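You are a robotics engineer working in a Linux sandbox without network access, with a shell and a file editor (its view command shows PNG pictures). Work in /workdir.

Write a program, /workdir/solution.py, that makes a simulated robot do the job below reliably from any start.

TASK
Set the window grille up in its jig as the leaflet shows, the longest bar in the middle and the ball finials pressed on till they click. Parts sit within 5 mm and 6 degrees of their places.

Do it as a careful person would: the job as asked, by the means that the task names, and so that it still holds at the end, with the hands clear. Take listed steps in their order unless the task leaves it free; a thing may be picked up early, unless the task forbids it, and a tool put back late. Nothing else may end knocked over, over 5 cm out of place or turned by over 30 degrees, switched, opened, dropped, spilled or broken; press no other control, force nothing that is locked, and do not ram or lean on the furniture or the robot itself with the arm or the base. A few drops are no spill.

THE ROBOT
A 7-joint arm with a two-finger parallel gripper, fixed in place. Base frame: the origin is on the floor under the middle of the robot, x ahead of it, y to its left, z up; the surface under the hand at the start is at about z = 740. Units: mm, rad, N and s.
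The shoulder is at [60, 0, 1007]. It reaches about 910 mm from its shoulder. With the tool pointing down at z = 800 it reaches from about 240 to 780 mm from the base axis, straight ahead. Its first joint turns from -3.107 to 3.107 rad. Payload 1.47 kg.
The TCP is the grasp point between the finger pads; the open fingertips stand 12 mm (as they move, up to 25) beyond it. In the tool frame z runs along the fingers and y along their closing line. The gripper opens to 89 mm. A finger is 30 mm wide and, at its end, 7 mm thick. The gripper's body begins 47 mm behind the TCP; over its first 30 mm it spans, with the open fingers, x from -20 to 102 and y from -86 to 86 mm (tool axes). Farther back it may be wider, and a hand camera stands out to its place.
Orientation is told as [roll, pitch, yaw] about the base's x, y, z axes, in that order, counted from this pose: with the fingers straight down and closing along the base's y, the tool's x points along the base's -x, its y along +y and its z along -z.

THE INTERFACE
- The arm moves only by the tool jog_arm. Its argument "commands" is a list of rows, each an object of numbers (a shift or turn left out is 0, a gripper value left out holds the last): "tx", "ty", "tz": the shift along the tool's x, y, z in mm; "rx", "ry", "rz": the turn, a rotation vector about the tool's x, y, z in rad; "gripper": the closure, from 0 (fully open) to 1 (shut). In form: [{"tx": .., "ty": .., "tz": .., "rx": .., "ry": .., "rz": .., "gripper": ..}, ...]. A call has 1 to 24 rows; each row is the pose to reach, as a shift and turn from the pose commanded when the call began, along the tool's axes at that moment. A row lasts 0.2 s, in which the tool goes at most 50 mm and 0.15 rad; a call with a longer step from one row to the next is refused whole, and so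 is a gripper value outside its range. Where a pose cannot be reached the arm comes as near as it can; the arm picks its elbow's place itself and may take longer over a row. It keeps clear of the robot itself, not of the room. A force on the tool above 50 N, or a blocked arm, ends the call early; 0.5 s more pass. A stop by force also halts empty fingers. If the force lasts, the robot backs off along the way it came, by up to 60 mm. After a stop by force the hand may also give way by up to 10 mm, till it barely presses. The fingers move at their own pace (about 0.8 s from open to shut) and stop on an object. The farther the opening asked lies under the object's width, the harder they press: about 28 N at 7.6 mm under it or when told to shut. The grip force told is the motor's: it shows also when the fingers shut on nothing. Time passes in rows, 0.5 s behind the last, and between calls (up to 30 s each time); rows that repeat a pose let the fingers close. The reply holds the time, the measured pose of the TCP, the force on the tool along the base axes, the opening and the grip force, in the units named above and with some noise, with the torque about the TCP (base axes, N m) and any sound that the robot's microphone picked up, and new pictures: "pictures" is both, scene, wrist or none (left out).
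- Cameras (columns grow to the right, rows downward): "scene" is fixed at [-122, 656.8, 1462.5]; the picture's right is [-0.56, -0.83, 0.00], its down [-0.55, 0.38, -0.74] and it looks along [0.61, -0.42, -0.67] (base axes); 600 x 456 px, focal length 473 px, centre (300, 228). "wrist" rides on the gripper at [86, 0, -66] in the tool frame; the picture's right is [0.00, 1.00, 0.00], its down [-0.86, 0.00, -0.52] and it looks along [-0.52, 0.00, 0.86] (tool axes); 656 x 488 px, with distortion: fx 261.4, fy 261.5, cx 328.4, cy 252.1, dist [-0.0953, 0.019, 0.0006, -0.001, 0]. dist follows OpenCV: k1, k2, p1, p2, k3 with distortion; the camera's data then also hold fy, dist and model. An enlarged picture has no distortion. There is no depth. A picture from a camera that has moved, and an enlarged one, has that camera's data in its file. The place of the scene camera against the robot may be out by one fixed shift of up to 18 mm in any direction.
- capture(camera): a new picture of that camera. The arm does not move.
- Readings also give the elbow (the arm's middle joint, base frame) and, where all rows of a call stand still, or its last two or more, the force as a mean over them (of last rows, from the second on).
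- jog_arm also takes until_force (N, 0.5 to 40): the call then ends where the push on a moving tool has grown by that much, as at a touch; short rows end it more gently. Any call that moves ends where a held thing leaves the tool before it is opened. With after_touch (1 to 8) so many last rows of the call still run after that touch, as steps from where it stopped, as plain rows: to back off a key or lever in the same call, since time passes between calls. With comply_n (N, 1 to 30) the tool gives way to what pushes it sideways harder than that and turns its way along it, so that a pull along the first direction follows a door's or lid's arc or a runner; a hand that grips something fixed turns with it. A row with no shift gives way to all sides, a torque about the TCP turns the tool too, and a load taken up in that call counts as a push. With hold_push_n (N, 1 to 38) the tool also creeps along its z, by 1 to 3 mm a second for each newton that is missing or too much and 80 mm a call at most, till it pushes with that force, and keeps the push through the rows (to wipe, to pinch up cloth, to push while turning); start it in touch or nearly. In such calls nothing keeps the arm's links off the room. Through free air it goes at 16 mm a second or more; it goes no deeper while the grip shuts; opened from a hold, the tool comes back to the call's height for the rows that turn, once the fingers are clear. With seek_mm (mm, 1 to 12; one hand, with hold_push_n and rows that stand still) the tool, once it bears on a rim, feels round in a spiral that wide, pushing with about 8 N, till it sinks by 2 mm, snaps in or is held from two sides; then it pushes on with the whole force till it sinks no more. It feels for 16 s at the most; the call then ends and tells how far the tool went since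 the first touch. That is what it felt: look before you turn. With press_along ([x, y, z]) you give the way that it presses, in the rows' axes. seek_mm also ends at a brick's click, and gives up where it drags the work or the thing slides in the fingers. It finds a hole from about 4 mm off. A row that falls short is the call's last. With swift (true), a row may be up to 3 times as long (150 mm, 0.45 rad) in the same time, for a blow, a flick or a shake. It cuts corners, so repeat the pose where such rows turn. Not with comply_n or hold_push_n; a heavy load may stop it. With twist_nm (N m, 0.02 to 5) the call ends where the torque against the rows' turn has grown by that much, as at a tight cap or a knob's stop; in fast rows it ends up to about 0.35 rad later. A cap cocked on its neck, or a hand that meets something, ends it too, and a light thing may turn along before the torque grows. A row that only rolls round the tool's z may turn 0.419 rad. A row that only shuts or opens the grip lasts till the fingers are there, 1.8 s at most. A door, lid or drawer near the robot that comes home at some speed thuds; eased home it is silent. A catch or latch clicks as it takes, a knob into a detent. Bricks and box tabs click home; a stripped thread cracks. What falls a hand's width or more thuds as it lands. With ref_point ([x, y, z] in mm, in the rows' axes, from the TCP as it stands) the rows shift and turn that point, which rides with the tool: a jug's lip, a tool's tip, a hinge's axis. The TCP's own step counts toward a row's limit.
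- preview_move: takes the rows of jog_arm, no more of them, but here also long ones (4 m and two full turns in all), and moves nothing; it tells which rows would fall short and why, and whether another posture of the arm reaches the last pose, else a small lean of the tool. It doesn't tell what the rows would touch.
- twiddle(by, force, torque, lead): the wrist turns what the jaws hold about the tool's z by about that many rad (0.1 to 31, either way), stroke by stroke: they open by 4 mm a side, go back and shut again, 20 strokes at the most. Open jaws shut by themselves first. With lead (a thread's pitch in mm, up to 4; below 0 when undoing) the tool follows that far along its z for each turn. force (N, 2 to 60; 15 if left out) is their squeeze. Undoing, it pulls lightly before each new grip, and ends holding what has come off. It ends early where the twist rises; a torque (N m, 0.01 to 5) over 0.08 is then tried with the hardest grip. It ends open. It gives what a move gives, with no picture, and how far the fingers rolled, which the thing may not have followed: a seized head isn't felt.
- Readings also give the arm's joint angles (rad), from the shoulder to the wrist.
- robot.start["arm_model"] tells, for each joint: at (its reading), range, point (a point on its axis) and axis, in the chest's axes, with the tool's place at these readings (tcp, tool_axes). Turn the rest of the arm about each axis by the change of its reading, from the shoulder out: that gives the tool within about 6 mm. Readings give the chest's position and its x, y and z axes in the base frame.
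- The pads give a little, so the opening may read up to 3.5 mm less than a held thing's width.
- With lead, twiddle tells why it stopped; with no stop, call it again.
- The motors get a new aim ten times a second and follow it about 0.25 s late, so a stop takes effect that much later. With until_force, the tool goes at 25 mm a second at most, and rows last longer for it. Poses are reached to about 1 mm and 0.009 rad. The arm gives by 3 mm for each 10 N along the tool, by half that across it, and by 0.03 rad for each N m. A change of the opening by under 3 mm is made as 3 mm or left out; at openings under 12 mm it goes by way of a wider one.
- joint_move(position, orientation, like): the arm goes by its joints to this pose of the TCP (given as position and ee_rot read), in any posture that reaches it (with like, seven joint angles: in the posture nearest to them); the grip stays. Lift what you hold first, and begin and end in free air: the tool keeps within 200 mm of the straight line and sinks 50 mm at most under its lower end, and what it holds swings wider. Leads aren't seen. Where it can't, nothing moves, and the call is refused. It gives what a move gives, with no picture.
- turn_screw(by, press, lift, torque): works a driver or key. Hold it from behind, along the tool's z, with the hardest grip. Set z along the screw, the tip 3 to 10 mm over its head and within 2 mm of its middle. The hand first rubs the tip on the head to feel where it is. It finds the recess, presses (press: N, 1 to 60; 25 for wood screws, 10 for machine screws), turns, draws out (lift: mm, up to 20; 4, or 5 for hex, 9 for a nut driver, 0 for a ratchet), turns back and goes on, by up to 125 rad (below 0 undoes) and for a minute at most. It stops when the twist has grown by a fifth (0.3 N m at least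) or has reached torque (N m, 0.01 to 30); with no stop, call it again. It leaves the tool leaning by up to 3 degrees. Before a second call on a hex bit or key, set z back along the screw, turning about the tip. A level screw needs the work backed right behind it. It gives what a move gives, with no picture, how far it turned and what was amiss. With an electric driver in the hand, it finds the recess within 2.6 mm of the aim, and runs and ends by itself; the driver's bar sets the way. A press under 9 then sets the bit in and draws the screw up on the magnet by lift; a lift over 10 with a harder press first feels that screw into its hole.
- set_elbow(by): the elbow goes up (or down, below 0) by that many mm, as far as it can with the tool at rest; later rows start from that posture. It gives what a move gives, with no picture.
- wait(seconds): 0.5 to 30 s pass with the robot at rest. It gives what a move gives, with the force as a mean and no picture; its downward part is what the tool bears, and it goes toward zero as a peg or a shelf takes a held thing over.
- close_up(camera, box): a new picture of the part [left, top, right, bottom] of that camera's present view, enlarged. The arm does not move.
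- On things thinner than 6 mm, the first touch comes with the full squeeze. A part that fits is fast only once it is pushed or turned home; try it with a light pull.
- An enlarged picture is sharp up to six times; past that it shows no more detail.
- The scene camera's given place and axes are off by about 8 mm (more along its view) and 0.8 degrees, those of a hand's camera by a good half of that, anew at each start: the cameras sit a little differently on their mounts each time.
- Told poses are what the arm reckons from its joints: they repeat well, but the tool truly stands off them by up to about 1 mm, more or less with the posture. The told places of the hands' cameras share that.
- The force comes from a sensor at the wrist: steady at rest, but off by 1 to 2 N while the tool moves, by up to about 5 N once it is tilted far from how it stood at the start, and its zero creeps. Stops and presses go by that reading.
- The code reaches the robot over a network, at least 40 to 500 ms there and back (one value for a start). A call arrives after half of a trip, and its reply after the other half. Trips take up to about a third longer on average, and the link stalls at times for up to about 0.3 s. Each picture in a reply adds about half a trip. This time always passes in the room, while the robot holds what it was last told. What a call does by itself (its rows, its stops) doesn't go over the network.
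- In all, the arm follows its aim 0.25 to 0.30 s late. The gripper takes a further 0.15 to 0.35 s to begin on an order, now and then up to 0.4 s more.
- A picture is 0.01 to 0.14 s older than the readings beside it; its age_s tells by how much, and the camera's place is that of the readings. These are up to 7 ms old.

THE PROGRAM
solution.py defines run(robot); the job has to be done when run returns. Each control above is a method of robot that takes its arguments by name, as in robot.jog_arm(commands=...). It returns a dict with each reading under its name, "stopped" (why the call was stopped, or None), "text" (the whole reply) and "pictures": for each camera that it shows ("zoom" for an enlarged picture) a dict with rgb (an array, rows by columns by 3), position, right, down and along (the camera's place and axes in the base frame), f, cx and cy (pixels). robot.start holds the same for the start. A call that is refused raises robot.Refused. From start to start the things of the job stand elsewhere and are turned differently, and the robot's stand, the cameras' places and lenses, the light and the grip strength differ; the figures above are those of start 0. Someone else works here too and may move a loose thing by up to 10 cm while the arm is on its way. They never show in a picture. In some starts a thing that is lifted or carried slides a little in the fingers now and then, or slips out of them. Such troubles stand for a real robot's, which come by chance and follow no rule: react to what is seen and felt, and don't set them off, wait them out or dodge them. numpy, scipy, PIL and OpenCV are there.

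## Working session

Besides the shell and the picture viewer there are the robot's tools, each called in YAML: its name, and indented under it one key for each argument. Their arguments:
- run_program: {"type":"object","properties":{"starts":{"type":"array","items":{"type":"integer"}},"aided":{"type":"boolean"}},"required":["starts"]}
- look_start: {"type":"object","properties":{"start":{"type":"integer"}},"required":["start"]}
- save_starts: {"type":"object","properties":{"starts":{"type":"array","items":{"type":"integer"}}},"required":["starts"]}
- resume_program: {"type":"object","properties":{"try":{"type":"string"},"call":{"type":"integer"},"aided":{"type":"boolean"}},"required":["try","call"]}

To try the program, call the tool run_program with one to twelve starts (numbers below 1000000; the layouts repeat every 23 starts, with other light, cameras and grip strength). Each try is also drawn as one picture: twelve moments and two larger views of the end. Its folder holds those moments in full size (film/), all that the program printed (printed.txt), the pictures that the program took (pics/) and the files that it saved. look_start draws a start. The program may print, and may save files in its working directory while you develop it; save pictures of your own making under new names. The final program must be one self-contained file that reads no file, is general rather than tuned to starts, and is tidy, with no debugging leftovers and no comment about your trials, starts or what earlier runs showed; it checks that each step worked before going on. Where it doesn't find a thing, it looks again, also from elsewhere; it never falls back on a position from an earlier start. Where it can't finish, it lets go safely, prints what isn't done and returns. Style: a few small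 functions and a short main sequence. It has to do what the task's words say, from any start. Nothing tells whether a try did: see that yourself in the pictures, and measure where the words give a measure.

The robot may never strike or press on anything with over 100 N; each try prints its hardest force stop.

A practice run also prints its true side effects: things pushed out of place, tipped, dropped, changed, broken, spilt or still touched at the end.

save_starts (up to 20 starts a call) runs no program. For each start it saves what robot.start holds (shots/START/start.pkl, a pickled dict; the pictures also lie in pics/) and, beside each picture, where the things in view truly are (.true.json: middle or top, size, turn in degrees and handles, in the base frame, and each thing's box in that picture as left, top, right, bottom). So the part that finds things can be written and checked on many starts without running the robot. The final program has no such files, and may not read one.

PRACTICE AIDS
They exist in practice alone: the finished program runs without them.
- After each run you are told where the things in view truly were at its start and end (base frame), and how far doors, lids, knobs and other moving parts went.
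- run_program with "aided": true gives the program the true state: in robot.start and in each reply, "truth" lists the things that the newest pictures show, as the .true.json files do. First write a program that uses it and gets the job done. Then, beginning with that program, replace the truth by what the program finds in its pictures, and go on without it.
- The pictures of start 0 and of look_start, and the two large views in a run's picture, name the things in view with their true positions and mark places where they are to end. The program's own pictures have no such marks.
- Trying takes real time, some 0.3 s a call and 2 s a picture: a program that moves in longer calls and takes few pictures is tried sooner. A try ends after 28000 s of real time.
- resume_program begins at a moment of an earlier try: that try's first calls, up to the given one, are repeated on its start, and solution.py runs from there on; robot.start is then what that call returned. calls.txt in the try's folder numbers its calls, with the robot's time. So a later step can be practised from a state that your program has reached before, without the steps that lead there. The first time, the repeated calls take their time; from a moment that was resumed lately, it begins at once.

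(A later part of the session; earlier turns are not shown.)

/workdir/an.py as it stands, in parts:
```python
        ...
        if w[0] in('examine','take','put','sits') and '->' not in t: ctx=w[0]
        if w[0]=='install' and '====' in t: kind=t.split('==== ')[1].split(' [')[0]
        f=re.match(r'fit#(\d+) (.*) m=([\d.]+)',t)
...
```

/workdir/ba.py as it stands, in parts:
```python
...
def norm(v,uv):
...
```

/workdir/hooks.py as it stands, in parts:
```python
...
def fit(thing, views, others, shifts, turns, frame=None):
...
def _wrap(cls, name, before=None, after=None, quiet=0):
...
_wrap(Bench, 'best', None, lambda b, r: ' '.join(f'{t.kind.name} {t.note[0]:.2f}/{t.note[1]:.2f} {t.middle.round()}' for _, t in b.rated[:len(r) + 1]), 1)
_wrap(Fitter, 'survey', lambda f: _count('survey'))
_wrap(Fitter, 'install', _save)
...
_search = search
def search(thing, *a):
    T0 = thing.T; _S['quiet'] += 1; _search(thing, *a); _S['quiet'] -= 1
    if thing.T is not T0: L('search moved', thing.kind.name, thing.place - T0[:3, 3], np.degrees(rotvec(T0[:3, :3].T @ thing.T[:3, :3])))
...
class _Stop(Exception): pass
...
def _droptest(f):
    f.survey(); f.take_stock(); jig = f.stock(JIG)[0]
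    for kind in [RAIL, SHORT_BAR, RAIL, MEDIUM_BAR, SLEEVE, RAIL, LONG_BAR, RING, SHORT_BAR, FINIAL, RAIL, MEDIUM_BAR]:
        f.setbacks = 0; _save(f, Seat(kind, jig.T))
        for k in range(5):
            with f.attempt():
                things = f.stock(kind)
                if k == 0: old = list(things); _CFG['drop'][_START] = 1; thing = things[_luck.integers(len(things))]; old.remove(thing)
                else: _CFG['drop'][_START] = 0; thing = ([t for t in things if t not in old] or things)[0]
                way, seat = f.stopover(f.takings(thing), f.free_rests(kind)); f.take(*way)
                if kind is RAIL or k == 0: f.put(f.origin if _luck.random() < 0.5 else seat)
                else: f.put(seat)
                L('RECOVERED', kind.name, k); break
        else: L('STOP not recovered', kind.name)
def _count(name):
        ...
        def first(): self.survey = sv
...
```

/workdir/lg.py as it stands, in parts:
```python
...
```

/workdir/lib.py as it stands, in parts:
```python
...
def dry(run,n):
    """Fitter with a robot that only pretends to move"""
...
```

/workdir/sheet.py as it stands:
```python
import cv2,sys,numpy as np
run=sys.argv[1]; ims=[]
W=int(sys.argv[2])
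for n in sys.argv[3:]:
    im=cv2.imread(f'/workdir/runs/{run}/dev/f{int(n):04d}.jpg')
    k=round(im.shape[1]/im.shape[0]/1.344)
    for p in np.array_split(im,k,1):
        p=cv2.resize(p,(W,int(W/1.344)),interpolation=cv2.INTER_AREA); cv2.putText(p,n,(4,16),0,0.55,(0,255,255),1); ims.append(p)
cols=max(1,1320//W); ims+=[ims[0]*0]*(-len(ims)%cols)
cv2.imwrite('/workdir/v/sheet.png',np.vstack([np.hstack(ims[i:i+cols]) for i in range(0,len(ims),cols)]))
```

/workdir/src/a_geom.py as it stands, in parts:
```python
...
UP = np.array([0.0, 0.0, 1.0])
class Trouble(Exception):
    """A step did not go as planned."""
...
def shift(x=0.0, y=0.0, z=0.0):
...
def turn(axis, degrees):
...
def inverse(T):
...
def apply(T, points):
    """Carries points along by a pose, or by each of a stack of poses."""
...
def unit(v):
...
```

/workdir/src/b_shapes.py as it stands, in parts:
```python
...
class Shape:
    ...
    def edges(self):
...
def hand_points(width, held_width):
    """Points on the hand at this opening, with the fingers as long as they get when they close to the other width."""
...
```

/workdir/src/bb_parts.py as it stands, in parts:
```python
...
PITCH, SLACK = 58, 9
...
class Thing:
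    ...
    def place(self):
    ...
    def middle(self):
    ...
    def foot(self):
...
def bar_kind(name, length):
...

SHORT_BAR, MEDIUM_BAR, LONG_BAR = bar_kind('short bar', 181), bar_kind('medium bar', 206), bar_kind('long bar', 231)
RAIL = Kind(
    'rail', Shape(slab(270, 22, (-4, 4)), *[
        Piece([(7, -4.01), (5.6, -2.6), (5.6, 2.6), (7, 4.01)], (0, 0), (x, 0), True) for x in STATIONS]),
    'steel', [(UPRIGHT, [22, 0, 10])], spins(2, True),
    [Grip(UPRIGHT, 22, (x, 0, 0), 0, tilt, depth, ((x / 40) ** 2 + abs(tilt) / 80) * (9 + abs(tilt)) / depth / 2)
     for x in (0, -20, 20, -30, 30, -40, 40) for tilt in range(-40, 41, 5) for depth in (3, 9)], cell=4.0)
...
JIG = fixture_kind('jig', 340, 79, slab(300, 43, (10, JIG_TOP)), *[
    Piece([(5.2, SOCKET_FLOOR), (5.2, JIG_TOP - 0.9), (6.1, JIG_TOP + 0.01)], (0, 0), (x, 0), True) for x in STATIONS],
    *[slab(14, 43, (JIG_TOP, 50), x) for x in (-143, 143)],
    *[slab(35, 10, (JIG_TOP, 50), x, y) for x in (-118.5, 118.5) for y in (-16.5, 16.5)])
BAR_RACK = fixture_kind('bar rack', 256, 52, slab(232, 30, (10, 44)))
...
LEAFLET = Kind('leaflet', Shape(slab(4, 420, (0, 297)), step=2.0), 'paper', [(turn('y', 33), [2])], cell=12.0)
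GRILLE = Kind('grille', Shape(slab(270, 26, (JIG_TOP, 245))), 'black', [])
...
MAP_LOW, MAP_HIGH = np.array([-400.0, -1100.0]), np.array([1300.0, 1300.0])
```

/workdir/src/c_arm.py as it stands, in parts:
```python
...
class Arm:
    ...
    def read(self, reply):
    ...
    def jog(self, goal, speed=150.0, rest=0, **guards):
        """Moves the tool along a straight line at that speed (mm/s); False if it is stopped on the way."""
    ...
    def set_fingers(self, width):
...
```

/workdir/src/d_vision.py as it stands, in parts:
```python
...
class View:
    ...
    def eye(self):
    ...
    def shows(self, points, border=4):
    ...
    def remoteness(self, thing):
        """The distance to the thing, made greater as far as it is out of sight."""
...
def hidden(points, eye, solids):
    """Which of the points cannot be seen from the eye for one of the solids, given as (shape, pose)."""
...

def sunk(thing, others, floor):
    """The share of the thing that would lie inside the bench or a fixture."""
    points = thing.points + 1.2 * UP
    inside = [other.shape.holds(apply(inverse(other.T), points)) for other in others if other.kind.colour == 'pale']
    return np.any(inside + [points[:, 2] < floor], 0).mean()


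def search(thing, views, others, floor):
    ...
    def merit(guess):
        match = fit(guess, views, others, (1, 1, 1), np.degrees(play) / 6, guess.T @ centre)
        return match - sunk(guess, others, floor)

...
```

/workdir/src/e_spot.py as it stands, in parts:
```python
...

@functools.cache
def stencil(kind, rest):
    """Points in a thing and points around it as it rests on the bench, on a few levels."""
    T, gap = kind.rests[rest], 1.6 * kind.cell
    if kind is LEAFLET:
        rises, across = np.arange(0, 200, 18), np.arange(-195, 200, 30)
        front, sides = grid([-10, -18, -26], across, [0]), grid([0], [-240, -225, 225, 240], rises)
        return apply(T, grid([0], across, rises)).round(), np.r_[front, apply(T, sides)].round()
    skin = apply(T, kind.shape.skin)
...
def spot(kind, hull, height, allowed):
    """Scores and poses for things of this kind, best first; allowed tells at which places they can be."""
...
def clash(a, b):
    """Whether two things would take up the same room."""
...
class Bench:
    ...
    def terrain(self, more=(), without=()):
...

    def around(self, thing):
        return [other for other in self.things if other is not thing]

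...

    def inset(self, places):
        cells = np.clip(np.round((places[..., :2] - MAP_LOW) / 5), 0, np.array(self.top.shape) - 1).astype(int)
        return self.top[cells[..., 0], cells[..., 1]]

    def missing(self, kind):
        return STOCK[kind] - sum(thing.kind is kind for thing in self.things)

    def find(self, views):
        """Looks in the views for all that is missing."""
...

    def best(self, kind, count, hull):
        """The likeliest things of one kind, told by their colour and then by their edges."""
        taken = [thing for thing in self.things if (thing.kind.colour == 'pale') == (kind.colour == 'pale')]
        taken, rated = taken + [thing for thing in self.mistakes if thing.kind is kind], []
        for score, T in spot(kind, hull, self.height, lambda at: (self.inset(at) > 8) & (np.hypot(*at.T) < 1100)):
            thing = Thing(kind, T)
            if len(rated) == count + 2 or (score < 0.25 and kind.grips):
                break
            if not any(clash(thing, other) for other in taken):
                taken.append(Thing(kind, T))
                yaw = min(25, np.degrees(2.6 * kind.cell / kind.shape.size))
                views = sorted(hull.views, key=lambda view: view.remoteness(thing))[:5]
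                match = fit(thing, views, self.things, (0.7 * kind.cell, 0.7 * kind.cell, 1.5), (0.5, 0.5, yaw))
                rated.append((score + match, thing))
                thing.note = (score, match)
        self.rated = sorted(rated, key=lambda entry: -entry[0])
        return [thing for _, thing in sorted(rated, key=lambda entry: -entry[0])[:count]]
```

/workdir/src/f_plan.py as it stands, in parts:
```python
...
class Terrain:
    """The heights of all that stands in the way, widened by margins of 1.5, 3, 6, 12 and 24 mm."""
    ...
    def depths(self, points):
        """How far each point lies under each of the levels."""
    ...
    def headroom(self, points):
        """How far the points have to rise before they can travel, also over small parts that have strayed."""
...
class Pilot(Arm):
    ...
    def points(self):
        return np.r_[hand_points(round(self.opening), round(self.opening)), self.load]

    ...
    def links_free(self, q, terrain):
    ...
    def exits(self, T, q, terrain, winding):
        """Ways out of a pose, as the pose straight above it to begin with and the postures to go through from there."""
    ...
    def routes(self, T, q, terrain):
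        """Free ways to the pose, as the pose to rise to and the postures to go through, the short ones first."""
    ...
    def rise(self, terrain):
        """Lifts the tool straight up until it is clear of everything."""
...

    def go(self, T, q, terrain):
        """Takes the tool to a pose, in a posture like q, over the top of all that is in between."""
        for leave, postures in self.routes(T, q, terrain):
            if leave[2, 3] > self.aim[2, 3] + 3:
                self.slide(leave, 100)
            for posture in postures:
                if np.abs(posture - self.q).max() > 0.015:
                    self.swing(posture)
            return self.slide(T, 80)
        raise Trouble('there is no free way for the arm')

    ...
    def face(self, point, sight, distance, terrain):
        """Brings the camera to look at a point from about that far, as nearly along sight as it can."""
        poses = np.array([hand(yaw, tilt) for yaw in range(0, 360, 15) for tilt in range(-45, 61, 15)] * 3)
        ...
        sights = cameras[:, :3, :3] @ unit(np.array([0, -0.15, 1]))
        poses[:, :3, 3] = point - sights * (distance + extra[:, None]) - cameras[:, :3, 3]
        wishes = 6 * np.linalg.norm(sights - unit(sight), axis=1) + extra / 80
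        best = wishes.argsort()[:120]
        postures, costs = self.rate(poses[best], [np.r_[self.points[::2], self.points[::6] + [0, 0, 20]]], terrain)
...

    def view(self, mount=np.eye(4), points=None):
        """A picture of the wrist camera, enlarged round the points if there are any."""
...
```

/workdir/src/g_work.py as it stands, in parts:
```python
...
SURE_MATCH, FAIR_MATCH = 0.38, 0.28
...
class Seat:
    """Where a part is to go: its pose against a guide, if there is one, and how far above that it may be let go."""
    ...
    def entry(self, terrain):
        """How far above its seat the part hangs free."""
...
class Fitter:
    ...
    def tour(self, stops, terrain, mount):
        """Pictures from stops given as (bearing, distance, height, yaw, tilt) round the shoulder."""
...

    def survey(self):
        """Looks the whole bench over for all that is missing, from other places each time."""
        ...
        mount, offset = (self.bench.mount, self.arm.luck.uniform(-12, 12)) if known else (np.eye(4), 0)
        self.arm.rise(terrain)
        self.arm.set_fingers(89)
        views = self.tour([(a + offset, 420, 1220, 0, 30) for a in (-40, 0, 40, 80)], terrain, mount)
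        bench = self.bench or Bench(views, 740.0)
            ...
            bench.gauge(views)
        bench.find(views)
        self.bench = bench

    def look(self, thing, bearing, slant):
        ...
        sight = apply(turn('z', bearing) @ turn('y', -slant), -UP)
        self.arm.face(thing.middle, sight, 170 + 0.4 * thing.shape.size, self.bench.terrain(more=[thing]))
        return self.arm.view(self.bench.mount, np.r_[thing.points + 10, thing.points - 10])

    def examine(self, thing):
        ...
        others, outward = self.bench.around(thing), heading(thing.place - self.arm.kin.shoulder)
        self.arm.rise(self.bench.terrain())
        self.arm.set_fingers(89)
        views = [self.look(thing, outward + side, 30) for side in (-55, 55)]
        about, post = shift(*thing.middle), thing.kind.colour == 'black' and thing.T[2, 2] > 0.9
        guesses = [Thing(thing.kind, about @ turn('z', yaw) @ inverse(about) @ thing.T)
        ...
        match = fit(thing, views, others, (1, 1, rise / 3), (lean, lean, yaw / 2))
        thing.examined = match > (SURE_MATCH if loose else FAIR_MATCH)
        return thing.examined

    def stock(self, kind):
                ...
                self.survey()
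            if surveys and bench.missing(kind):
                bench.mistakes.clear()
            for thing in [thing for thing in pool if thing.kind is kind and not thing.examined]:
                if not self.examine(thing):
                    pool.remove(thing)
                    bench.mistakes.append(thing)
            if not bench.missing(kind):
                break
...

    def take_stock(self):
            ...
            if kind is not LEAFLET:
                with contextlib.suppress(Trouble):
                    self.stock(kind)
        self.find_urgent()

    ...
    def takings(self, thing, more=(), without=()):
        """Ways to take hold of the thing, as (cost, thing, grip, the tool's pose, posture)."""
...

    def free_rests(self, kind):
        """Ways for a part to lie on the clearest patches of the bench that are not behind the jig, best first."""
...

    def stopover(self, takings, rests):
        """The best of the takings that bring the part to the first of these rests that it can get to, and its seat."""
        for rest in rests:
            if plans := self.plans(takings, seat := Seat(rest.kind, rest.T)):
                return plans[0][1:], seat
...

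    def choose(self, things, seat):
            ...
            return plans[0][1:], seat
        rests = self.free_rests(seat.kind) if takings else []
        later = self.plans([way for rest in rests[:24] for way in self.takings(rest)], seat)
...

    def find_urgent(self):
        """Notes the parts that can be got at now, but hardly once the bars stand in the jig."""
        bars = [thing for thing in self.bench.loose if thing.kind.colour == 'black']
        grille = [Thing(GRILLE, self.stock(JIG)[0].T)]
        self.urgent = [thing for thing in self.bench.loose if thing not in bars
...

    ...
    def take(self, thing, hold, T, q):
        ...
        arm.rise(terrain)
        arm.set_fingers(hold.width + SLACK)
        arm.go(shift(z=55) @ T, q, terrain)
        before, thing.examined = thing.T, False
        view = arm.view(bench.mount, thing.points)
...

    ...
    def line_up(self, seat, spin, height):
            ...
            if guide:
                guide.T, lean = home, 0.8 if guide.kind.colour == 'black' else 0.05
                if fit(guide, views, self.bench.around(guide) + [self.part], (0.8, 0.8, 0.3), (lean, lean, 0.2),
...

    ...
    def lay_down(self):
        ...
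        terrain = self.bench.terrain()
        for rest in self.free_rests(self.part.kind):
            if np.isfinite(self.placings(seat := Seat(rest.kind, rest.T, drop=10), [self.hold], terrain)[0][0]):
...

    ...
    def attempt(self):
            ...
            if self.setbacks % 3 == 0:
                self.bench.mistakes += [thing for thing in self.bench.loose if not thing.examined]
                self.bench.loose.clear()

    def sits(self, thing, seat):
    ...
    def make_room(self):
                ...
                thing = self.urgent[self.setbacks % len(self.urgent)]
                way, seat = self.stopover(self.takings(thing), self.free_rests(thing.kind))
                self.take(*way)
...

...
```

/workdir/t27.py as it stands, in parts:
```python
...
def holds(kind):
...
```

```bash
cd /workdir; python an.py 021 | sed 's/| [0-9]* survey //g' | cut -c1-1500; grep -n -B6 -A3 "cut short" runs/021_start4/dev/log.txt | cut -c1-170
```

```text
## 021_start2
999 seek  | 1000 finial ~ jog_arm row 4: it sank and bears z 956.8 F [1.6, -0.3, 3.4] op 22.1 | 1180 end 491 MB t=2247 cpu=268
## 021_start3
381 find_urgent -> [('rail', '[-329.8 -100. 26.3]')] | 397 REFUSED joint_move it found no way there; nothing moved | 794 ring hold#208 m=67/65/77 d=[0.9 0.5 -1.] r=[0.7 -9.4 -0.6] op=16.1 e=[0.7 0.4 -1 | 1000 seek  | 1073 finial hold#256 m=75/75/75 d=[-0.4 -1.6 -0.2] r=[7. -0.3 1.1] op=22.0 e=[2. 1. -1. | 1224 end 498 MB t=2410 cpu=298
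## 021_start4
1011-2154   3446  611  plans -> none
1012-2154   3446  612  plans -> none
1013-2154   3446  612  plans -> none
1014-2154   3446  612  recover 
1015-2157   3460  612  survey 
1016-2159   3462  612     ~ joint_move F passed its limit at 61 z 882.0 F [0.8, 0.0, 0.9] op 88.5
1017:2159   3462  612   TROUBLE in survey a move was cut short
1018-2159   3462  612  recover 
1019-2162   3466  612  survey 
1020-2214   3529  616   best -> long bar 0.77/0.52 [605. 320. 869.] long bar 0.42/0.31 [ 415. -394.  746.]Traceback (most recent call last):
  File "/workdir/an.py", line 16, in <module>
    M[(kind.split()[-1],'hold')].append(max(map(int,h.groups()[1:4]))/100); d,r=(np.abs(np.array(x.split(),float)).max() for x in h.groups()[4:6])
       ~~~~~~~~~~~~^^^^
IndexError: list index out of range
```

```bash
cd /workdir && sed -i "s/kind.split()\[-1\],'hold'/(kind.split() or ['?'])[-1],'hold'/" an.py && sed -i "s/if w\[0\]=='install' and '====' in t: kind=t.split('==== ')\[1\].split(' \[')\[0\]/if w[0]=='take' and '->' not in t: kind=t[5:].split(' [')[0]/" an.py && python an.py 021_start5;  python an.py 021_start4 | sed 's/| [0-9]* survey //g' | cut -c1-2500;  python an.py 021_start7 | sed 's/| [0-9]* survey //g' | cut -c1-2500; ls runs/021_start4/dev/s0* runs/021_start4/dev/s[123]* runs/021_start7/dev/s[012]* | sed 's/.*dev.//' | tr '\n' ' '
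```

```text
## 021_start5
394 find_urgent -> [('finial', '[16.2 -79. 10.]'), ('rail', '[-330.6 -101.4 26.7]')] | 430 find_urgent -> [('finial', '[16.2 -79. 10.]')] | 847 ring hold#227 m=58/60/64 d=[0.6 -0.3 -0.6] r=[-0.1 -4.3 -0.] op=16.0 e=[0.3 0.3  | 992 finial hold#252 m=70/74/74 d=[0.3 -1.3 -0.1] r=[3.1 0.8 4.8] op=22.0  | 1186 end 497 MB t=2066 cpu=269
## 021_start4
126 reject fit#30 short bar m=0.29 d=[-0.2  | 478 DROP rail | 585 RECOVERED rail 1 | 677 STOP not recovered short bar | 730 DROP rail | 831 RECOVERED rail 1 | 950 STOP not recovered medium bar | 961 reject fit#193 sleeve m=0.00 d=[0. 0. 0 | 1122 DROP sleeve | 1219 RECOVERED sleeve 1 | 1272 DROP rail | 1474 RECOVERED rail 3 | 1565 STOP not recovered long bar | 1595 reject fit#245 ring m=0.20 d=[0.2 -0.9  | 1690 reject fit#251 ring m=0.04 d=[-0.5 -0.9 | 1755 reject fit#253 ring m=0.03 d=[0.1 0. -0 | 1821 reject fit#255 ring m=0.00 d=[0. 0. 0.] | 1891 reject fit#257 ring m=0.10 d=[-0.2 0. 0 | 1960 reject fit#259 ring m=0.04 d=[-0.1 0. 0 | 2026 reject fit#261 ring m=0.00 d=[0. 0. 0.] | 2159 rail ~ joint_move F passed its limit at 61 z 882.0 F [0.8, 0.0, 0.9] op 88.5 | 2159 TROUBLE in survey a move was cut short | 2291 RECOVERED ring 4 | 2402 reject fit#298 short bar m=0.33 d=[-0.1 | 2472 reject fit#300 short bar m=0.26 d=[0.1  | 2601 STOP not recovered short bar | 2686 DROP finial | 2786 RECOVERED finial 1 | 2799 reject fit#393 rail m=0.20 d=[0. -0. -0 | 2900 DROP rail | 2995 RECOVERED rail 1 | 3114 STOP not recovered medium bar | 3114 end 499 MB t=4947 cpu=859
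## 021_start7
382 find_urgent -> [('finial', '[-161.9 -196.5 10.7]')] | 383 TROUBLE in take there is no free way for the arm | 418 RECOVERED rail 1 | 507 STOP not recovered short bar | 665 RECOVERED rail 3 | 777 STOP not recovered medium bar | 835 reject fit#194 sleeve m=0.16 d=[-0.1 -0 | 935 DROP sleeve | 1030 RECOVERED sleeve 1 | 1079 DROP rail | 1170 RECOVERED rail 1 | 1259 STOP not recovered long bar | 1330 DROP ring | 1407 TROUBLE in take the fingers do not get round the ring | 1456 RECOVERED ring 2 | 1481 reject fit#264 short bar m=0.38 d=[-0.3 | 1541 reject fit#266 short bar m=0.36 d=[-0.8 | 1732 STOP not recovered short bar | 1812 DROP finial | 1907 RECOVERED finial 1 | 2044 STOP not recovered rail | 2151 STOP not recovered medium bar | 2151 end 478 MB t=4402 cpu=737
s0464.pkl s0585.pkl s0677.pkl s0831.pkl s0950.pkl s1219.pkl s1474.pkl s1565.pkl s2291.pkl s2601.pkl s2786.pkl s2995.pkl s0382.pkl s0418.pkl s0507.pkl s0665.pkl s0777.pkl s1030.pkl s1170.pkl s1259.pkl s1456.pkl s1732.pkl s1907.pkl s2044.pkl 
```

```bash
cd /workdir && python lg.py 021_start4 950 1125 | grep -v "plans\|recover\|hold#" | cut -c1-150 | head -20; echo; python lg.py 021_start4 1565 1760 | grep -v "plans\|recover" | cut -c1-150 | grep "ring"; echo; python lg.py 021_start7 382 418 | cut -c1-130 | head -8;  python lg.py 021_start7 1390 1410 | cut -c1-130; python sheet.py 021_start4 330 193 245 251 253 393 30
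```

```text
950 examine sleeve [-42.1 -294.1 31.6]
961 fit#193 sleeve m=0.00 d=[0 0 0] r=[0 0 0] 
961 examine -> False
961 survey 
1013 best -> 
1013 best -> 
1013 survey 
1070 best -> finial 0.69/0.21 [457. -345. 751.] finial 0.59/0.22 [299. -469. 749.] finial 0.58/0.22 [637. -251. 749.] finial 0.47/0.28 [312. -390 750]
1070 best -> sleeve 0.72/0.34 [402. -93. 768.] sleeve 0.64/0.40 [740 54. 769.] sleeve 0.43/0.33 [601. -15. 769.] sleeve 0.31/0.07 [838. -166. 770]
1070 examine sleeve [7.8 107.4 28.7]
1082 fit#195 sleeve m=0.45 d=[0 0 0] r=[0 0 0] e=[-0.2 -0.6 -0.5]
1082 examine -> True
1082 examine sleeve [155.3 -229.8 29.7]
1096 fit#197 sleeve m=0.44 d=[0 0 0] r=[0.1 0 0] e=[-0.5 -0.8 -0.6]
1096 examine -> True
1096 examine sleeve [86.3 -91.1 29.5]
1109 fit#199 sleeve m=0.46 d=[0 0 0] r=[0 0 0] e=[-0.7 -0.5 -0.6]
1109 examine -> True
1109 take sleeve [86.3 -90.3 65.3] yaw -95 tilt -0
1114 fit#200 sleeve m=0.52 d=[0.4 -0.2 -0.1] r=[-0.1 -0.3 0] e=[-0.4 -0.7 -0.7]

1565 examine ring [-1.9 -274.4 30.5]
1580 search moved ring [7.8 5.9 -2.5] [10.1 27.5 7.3]
1580 fit#243 ring m=0.50 d=[0 0 -0.1] r=[0 0 0] 
1580 examine ring [-4.9 -257.8 21.6]
1595 fit#245 ring m=0.20 d=[0.2 -0.9 -1.] r=[2.1 0.1 -1.1] 
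1595 examine ring [-16.5 -367.5 23.7]
1608 search moved ring [1.9 5.1 9.1] [-0.4 -9.3 12.9]
1608 fit#247 ring m=0.57 d=[0 0 0.1] r=[0 0 0] 
1608 examine ring [-8.9 -320.4 25.4]
1623 search moved ring [4.2 3. -1.1] [3.1 10.2 18.5]
1623 fit#249 ring m=0.56 d=[0 0 0] r=[0 0 0] 
1676 best -> ring 0.26/0.34 [800 -120 772.] ring 0.35/0.08 [814. -136. 762.]
1676 examine ring [-18.2 -289.9 32.3]
1690 fit#251 ring m=0.04 d=[-0.5 -0.9 0.2] r=[0.1 -0.1 -1.8] 
1742 best -> ring 0.38/0.13 [872. -144. 762.] ring 0.34/0.16 [829. -157. 765.]
1742 examine ring [-42.9 -362.6 21.8]
1755 fit#253 ring m=0.03 d=[0.1 0 0] r=[-0.2 0.1 -0.2] 

382 fit#130 bar rack m=0.31 d=[0 0 0] r=[0 0 0] 
382 examine -> True
382 find_urgent -> [('finial', '[-161.9 -196.5 10.7]')]
382 plans -> 211 best 0.1 held [0 0 21.5]
382 take rail [-329.9 10 47.7] yaw -180
383 TROUBLE in take there is no free way for the arm
383 recover 
386 plans -> 211 best 0.4 held [0.9 0 22.7]
1395 fit#248 ring m=0.66 d=[0 0 0] r=[0 0 0] e=[0.3 0.1 -0.7] tilt 90
1395 examine -> True
1395 plans -> 21 best 1.9 held [-10.8 0 17.]
1395 take ring [-61. 203.6 26.5] yaw 18 tilt 60
1404 fit#249 ring m=0.69 d=[-0.6 -0.5 -0.4] r=[0 -0.4 -0.1] e=[-0.3 -0.4 -1.1] tilt 90
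1407 ~ jog_arm row 11: F changed by as z 783.1 F [-1.9, 1.0, 1.6] op 54.8
1407 TROUBLE in take the fingers do not get round the ring
1407 recover 
1410 examine ring [-52.1 207.3 8.3]
```

View /workdir/v/sheet.png

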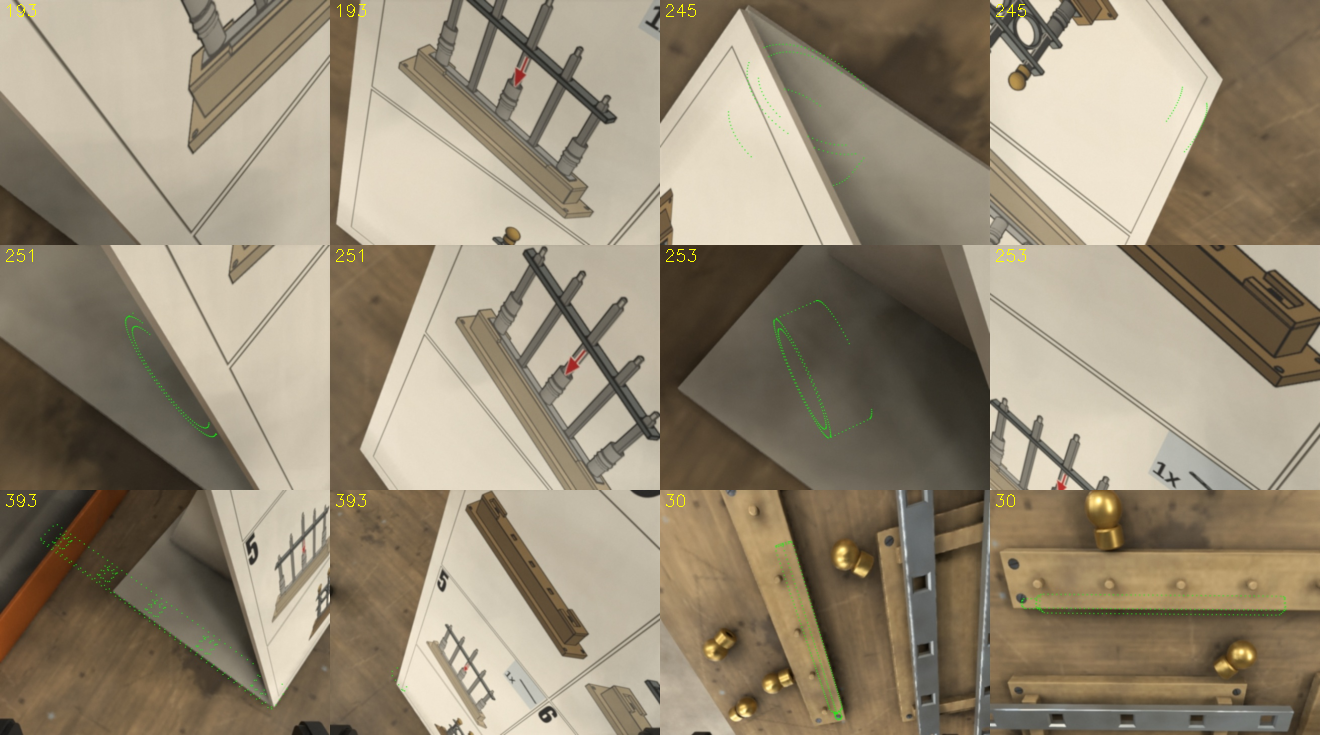

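```bash
cd /workdir && cat > t33.py <<'EOF'
from lib import *
f=dry('021_start7',382); a=f.arm; B=f.bench; terrain=B.terrain(); print(a.q,a.at[:3,3],a.at[:3,2],terrain.headroom(apply(a.at,a.points)))
a.set_fingers(31)
ex=a.exits(a.aim,a.q,terrain,False); print([(T[2,3].round(),terrain.headroom(apply(T,a.points)),a.links_free(q[0][None],terrain)) for T,q in ex])
for t in [t for t in B.loose if t.kind is RAIL]:
    tk=f.takings(t); R=f.free_rests(RAIL); print(len(tk),len(R),{tuple(r.place.round()) for r in R})
    try: w,seat=f.stopover(tk,R)
    except Trouble as e: print(e); continue
    T,q=shift(z=55)@w[2],w[3]; print(q,T[:3,3]); t0=time.time(); r=next(a.routes(T,q,terrain),None); print(r and r[1],time.time()-t0)
f=dry('021_start7',1907); a=f.arm; B=f.bench
for t in [t for t in B.loose if t.kind is RAIL]:
    tk=f.takings(t); R=f.free_rests(RAIL); print(t.place,len(tk),len(R),{tuple(r.place.round()) for r in R})
EOF
OMP_NUM_THREADS=1 python t33.py
```

```text
[ 1.26  0.83 -0.03  0.87  0.02  1.44  2.28] [278.34 641.7  951.7 ] [ 0.  0. -1.] -34.01122227290341
[(np.float64(952.0), np.float64(35.97248962524054), array([ True]))]
412 2 {(np.float64(640.0), np.float64(-100.0), np.float64(743.0))}
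[ 0.21  0.68 -0.01  1.61  0.01  0.84  0.97] [657.56 120.52 841.82]
None 0.40475010871887207
347 2 {(np.float64(640.0), np.float64(-100.0), np.float64(743.0))}
[ 0.26  0.88 -0.02  1.26  0.02  1.    1.08] [704.6  166.43 842.14]
None 0.3943138122558594
239 2 {(np.float64(640.0), np.float64(-100.0), np.float64(743.0))}
[ 0.34  1.05 -0.03  0.96 -0.06  1.09  1.12] [737.63 208.47 843.48]
None 0.40302562713623047
[634.67 -91.25 760.06] 389 0 set()
[688.84 187.15 759.25] 321 0 set()
[755.51 205.64 746.43] 0 0 set()
```

```bash
cd /workdir && cat > ed.py <<'EOF'
def edit(path, *pairs):
    s=open(path).read()
    for a,b in pairs:
        assert s.count(a)==1,(path,a[:70],s.count(a))
        s=s.replace(a,b)
    open(path,'w').write(s)
def between(path,a,b):
    s=open(path).read(); i=s.index(a); return s[i:s.index(b,i)] if b else s[i:]
G,P,E,D,A,B,S,H=['src/'+n+'.py' for n in 'g_work f_plan e_spot d_vision c_arm bb_parts b_shapes h_main'.split()]
EOF
python - <<'EOF'
from ed import *
s=open(S).read().rstrip('\n')+'''


@functools.cache
def envelope():
    """Points on the hand, with the fingers at any opening."""
    return np.vstack([hand_points(89, 89)] + [p[p[:, 2] > -47] for p in (hand_points(15, 15), hand_points(52, 52))])
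'''
open(S,'w').write(s)
edit(P,
("        return np.r_[hand_points(round(self.opening), round(self.opening)), self.load]",
 "        width = round(self.opening)\n        return np.r_[envelope() if width > 80 else hand_points(width, width), self.load]"),
("""    def go(self, T, q, terrain):""","""    def spread(self, width, terrain):
        \"\"\"Lifts the empty hand until the fingers are free to move, and sets them to that opening.\"\"\"
        if (lift := terrain.headroom(apply(self.at, envelope()))) > -7:
            self.jog(shift(z=lift + 12) @ self.aim, 100)
        if abs(self.opening - width) > 1:
            self.set_fingers(width)

    def go(self, T, q, terrain):"""),
("""        wishes = 6 * np.linalg.norm(sights - unit(sight), axis=1) + extra / 80
""","""        lines = point - sights[:, None] * np.linspace(45, distance, 25)[:, None]
        blind = (terrain.depths(lines)[..., 1] > 0).any(1)
        wishes = 6 * np.linalg.norm(sights - unit(sight), axis=1) + extra / 80 + 2.5 * blind
"""))
edit(D,
(between(D,"def sunk(","def search("),'''def credible(thing, match, views, others, floor):
    """The match of a pose, lessened as far as the thing would be out of sight, or inside the bench or a fixture."""
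    points, solids = thing.points + 1.2 * UP, [(other.shape, other.T) for other in others]
    inside = [other.shape.holds(apply(inverse(other.T), points)) for other in others if other.kind.colour == 'pale']
    seen = np.mean([view.shows(points[:40]) & ~hidden(points[:40], view.eye, solids + [view.hand]) for view in views])
    return match * min(seen / 0.5, 1) - np.any(inside + [points[:, 2] < floor], 0).mean()


'''),
("return match - sunk(guess, others, floor)","return credible(guess, match, views, others, floor)"))
edit(E,
("""    def around(self, thing):""","""    def hazards(self, *more):
        \"\"\"The terrain with all that may be there though it is not known to be.\"\"\"
        unsure = any(self.missing(kind) for kind in BARS)
        racks = [Thing(GRILLE, thing.T) for thing in self.fixtures if thing.kind is BAR_RACK and unsure]
        return self.terrain([*more, *racks, *self.mistakes[-4:]])

    def around(self, thing):"""),
(between(E,"    def inset(","    def missing("),'''    def cells(self, places):
        cells = np.clip(np.round((places[..., :2] - MAP_LOW) / 5), 0, np.array(self.top.shape) - 1).astype(int)
        return cells[..., 0], cells[..., 1]

    def inset(self, places):
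        return self.top[self.cells(places)]

    def dismiss(self, thing):
        """Strikes off a thing that turned out not to be there."""
        (self.loose if thing.kind.grips else self.fixtures).remove(thing)
        self.mistakes.append(thing)

    def free_rests(self, kind, shoulder):
        """Ways for a part to lie on the clearest patches of the bench that are not behind the jig, best first."""
        free, rests = (self.top > 0).astype('u1'), []
        for thing in self.things:
            for far in (1, 1.15, 1.3, 1.45) if thing.kind is JIG else [1]:
                free[self.cells(shoulder + (thing.points - shoulder) * far)] = 0
        room = (5 * cv2.distanceTransform(free, cv2.DIST_L2, 5)).clip(0, 90)
        places = np.insert(MAP_LOW + 20 * np.argwhere(free[::4, ::4]), 2, self.height, 1)
        for T, yaw in itertools.product([T for T in kind.rests if Thing(kind, T).foot[2] < 1], range(0, 360, 30)):
            part = Thing(kind, turn('z', yaw) @ shift(*-Thing(kind, T).middle[:2]) @ T)
            clear = room[self.cells(places[:, None] + part.points[:60])].min(1)
            merit = clear - ((np.linalg.norm((places - shoulder)[:, :2], axis=1) - 480) / 22) ** 2 - 1e3 * (clear < 15)
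            for _ in range(3):
                best = merit.argmax()
                rests.append((merit[best], Thing(kind, shift(*places[best]) @ part.T)))
                merit[np.linalg.norm(places - places[best], axis=1) < 100] = -np.inf
        return [rest for merit, rest in sorted(rests, key=lambda entry: -entry[0]) if merit > -100]

'''),
(between(E,"    def best(",None),'''    def possible(self, places):
        """Whether a thing can stand at these places: on the bench, in sight, and not under the leaflet."""
        shelter = Terrain([thing for thing in self.fixtures if thing.kind is LEAFLET], self.height)
        exposed = shelter.depths(np.insert(places, 2, self.height + 40, 1))[:, 4] < 0
        return exposed & (self.inset(places) > 8) & (np.hypot(*places.T) < 1100)

    def best(self, kind, count, hull):
        """The likeliest things of one kind, told by their colour and then by their edges."""
        taken = [thing for thing in self.things if (thing.kind.colour == 'pale') == (kind.colour == 'pale')]
        mistakes, rated = [thing for thing in self.mistakes if thing.kind is kind], []
        for score, T in spot(kind, hull, self.height, self.possible):
            thing = Thing(kind, T)
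            if len(rated) == count + 2 + len(mistakes) or (score < 0.25 and kind.grips):
                break
            if not any(clash(thing, other) for other in taken):
                taken.append(Thing(kind, T))
                yaw = min(25, np.degrees(2.6 * kind.cell / kind.shape.size))
                views = sorted(hull.views, key=lambda view: view.remoteness(thing))[:5]
                match = fit(thing, views, self.things, (0.7 * kind.cell, 0.7 * kind.cell, 1.5), (0.5, 0.5, yaw))
                rated.append((score + match - 0.25 * sum(clash(thing, other) for other in mistakes), thing))
                thing.note = (score, match)
        self.rated = sorted(rated, key=lambda entry: -entry[0])
        return [thing for _, thing in sorted(rated, key=lambda entry: -entry[0])[:count]]
'''))
edit(B,("SHORT_BAR, MEDIUM_BAR, LONG_BAR = bar_kind('short bar', 181), bar_kind('medium bar', 206), bar_kind('long bar', 231)",
"BARS = bar_kind('short bar', 181), bar_kind('medium bar', 206), bar_kind('long bar', 231)\nSHORT_BAR, MEDIUM_BAR, LONG_BAR = BARS"))
edit(G,
(between(G,"    def survey(","        views = self.tour([(a + offset"),'''    def survey(self, anew=False):
        """Looks the whole bench over for all that is missing, or for all loose parts anew; from other places each time."""
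        known = self.bench is not None
        terrain = self.bench.hazards() if known and not self.bench.missing(LEAFLET) else Terrain([], 950)
        mount, offset = (self.bench.mount, self.arm.luck.uniform(-12, 12)) if known else (np.eye(4), 0)
        self.arm.spread(89, terrain)
'''),
("        bench.find(views)\n","        if anew:\n            bench.loose.clear()\n        bench.find(views)\n"),
("self.bench.terrain(more=[thing]))\n        return self.arm.view","self.bench.hazards(thing))\n        return self.arm.view"),
("""        self.arm.rise(self.bench.terrain())
        self.arm.set_fingers(89)
        views = [self.look""","""        self.arm.spread(89, self.bench.terrain())
        views = [self.look"""),
("""thing.kind.colour == 'black' and thing.T[2, 2] > 0.9""","thing.kind in BARS and thing.T[2, 2] > 0.9"),
("        thing.examined = match > (SURE_MATCH if loose else FAIR_MATCH)\n",
 "        thing.examined = credible(thing, match, views, others, self.bench.height) > SURE_MATCH if loose else match > FAIR_MATCH\n"),
("""            if surveys and bench.missing(kind):
                bench.mistakes.clear()
""",""),
("""                    pool.remove(thing)
                    bench.mistakes.append(thing)
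""","                    bench.dismiss(thing)\n"),
(between(G,"    def free_rests(","    def stopover("),""),
("seat := Seat(rest.kind, rest.T)):","seat := Seat(rest.kind, rest.T, drop=7 if rest.kind is RAIL else 4)):"),
("rests = self.free_rests(seat.kind) if takings else []","rests = self.bench.free_rests(seat.kind, self.arm.kin.shoulder) if takings else []"),
("if thing.kind.colour == 'black']\n        grille","if thing.kind in BARS]\n        grille"),
("""        arm.rise(terrain)
        arm.set_fingers(hold.width + SLACK)
        arm.go(""","""        arm.spread(hold.width + SLACK, terrain)
        arm.go("""),
("""            arm.set_fingers(hold.width + SLACK)
            raise Trouble(f'the fingers missed""","""            arm.set_fingers(hold.width + SLACK)
            bench.dismiss(thing)
            raise Trouble(f'the fingers missed"""),
("0.8 if guide.kind.colour == 'black' else 0.05","0.8 if guide.kind in BARS else 0.05"),
("for rest in self.free_rests(self.part.kind):","for rest in self.bench.free_rests(self.part.kind, self.arm.kin.shoulder):"),
("""                self.bench.mistakes += [thing for thing in self.bench.loose if not thing.examined]
                self.bench.loose.clear()
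""","""                with contextlib.suppress(Trouble):
                    self.survey(anew=True)
"""),
("        self.arm.set_fingers(89)\n        views, lean = []","        self.arm.spread(89, self.bench.terrain())\n        views, lean = []"),
("self.free_rests(thing.kind))","self.bench.free_rests(thing.kind, self.arm.kin.shoulder))"))
edit('hooks.py',("_wrap(Fitter, 'survey', lambda f: _count('survey'))","_wrap(Fitter, 'survey', lambda f, **k: _count('survey'))"),("f.free_rests(kind)","f.bench.free_rests(kind, f.arm.kin.shoulder)"))
EOF
sed -i 's/f.free_rests(RAIL)/B.free_rests(RAIL,a.kin.shoulder)/' t33.py; sed -i 's/a.set_fingers(31)/a.opening=89;a.spread(31,terrain);print(a.at[:3,3])/' t33.py; OMP_NUM_THREADS=1 python t33.py | sed 's/np.float64//g' | cut -c1-300
```

```text
[ 1.26  0.83 -0.03  0.87  0.02  1.44  2.28] [278.34 641.7  951.7 ] [ 0.  0. -1.] 37.455088162889865
jog short
[274.54 628.85 970.4 ]
[((970.0), (19.93183556501549), array([ True]))]
412 35 {((740.0), (-140.0), (743.0)), ((660.0), (-60.0), (743.0)), ((420.0), (240.0), (743.0)), ((480.0), (40.0), (743.0)), ((-20.0), (680.0), (743.0)), ((-20.0), (660.0), (743.0)), ((40.0), (620.0), (743.0)), ((620.0), (-80.0), (743.0)), ((520.0), (0.0), (743.0)), ((120.0), (700.0), (743.0)), ((460
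[ 0.21  0.68 -0.01  1.61  0.01  0.84  0.97] [657.56 120.52 841.82]
None 0.2937045097351074
347 35 {((740.0), (-140.0), (743.0)), ((660.0), (-60.0), (743.0)), ((420.0), (240.0), (743.0)), ((480.0), (40.0), (743.0)), ((-20.0), (680.0), (743.0)), ((-20.0), (660.0), (743.0)), ((40.0), (620.0), (743.0)), ((620.0), (-80.0), (743.0)), ((520.0), (0.0), (743.0)), ((120.0), (700.0), (743.0)), ((460
[ 0.26  0.88 -0.02  1.26  0.02  1.    1.08] [704.6  166.43 842.14]
None 0.40415334701538086
239 35 {((740.0), (-140.0), (743.0)), ((660.0), (-60.0), (743.0)), ((420.0), (240.0), (743.0)), ((480.0), (40.0), (743.0)), ((-20.0), (680.0), (743.0)), ((-20.0), (660.0), (743.0)), ((40.0), (620.0), (743.0)), ((620.0), (-80.0), (743.0)), ((520.0), (0.0), (743.0)), ((120.0), (700.0), (743.0)), ((460
[ 0.34  1.05 -0.03  0.96 -0.06  1.09  1.12] [737.63 208.47 843.48]
None 0.36499881744384766
[634.67 -91.25 760.06] 389 31 {((780.0), (-60.0), (743.0)), ((260.0), (300.0), (743.0)), ((-20.0), (680.0), (743.0)), ((40.0), (640.0), (743.0)), ((-20.0), (660.0), (743.0)), ((140.0), (380.0), (743.0)), ((100.0), (600.0), (743.0)), ((-60.0), (640.0), (743.0)), ((40.0), (620.0), (743.0)), ((200.0), 
[688.84 187.15 759.25] 321 31 {((780.0), (-60.0), (743.0)), ((260.0), (300.0), (743.0)), ((-20.0), (680.0), (743.0)), ((40.0), (640.0), (743.0)), ((-20.0), (660.0), (743.0)), ((140.0), (380.0), (743.0)), ((100.0), (600.0), (743.0)), ((-60.0), (640.0), (743.0)), ((40.0), (620.0), (743.0)), ((200.0), 
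[755.51 205.64 746.43] 0 31 {((780.0), (-60.0), (743.0)), ((260.0), (300.0), (743.0)), ((-20.0), (680.0), (743.0)), ((40.0), (640.0), (743.0)), ((-20.0), (660.0), (743.0)), ((140.0), (380.0), (743.0)), ((100.0), (600.0), (743.0)), ((-60.0), (640.0), (743.0)), ((40.0), (620.0), (743.0)), ((200.0), (5
```

```bash
cd /workdir && cat dev.cfg && cat build.sh && wc -l src/*.py hooks.py && ls runs | tail -20 && df -h . | tail -1
```

```text
dict(survey=10, recover=8, droptest=(4,7), drop={})
#!/bin/bash
# usage: build.sh [extra dev files]
cd /workdir; export LC_ALL=C
cat src/*.py "$@" > solution.py && python solution.py && wc -l solution.py
   83 src/a_geom.py
  128 src/b_shapes.py
  128 src/bb_parts.py
  135 src/c_arm.py
  249 src/d_vision.py
  197 src/e_spot.py
  169 src/f_plan.py
  396 src/g_work.py
   34 src/h_main.py
  156 hooks.py
 1675 total
014_start0
014_start6
015_start4
016_start4
017_start4
018_start0
018_start1
018_start3
018_start6
019_start0
019_start1
019_start3
019_start5
019_start6
020_start1
021_start2
021_start3
021_start4
021_start5
021_start7
/dev/vda        252G  3.2G   78G   4% /
```

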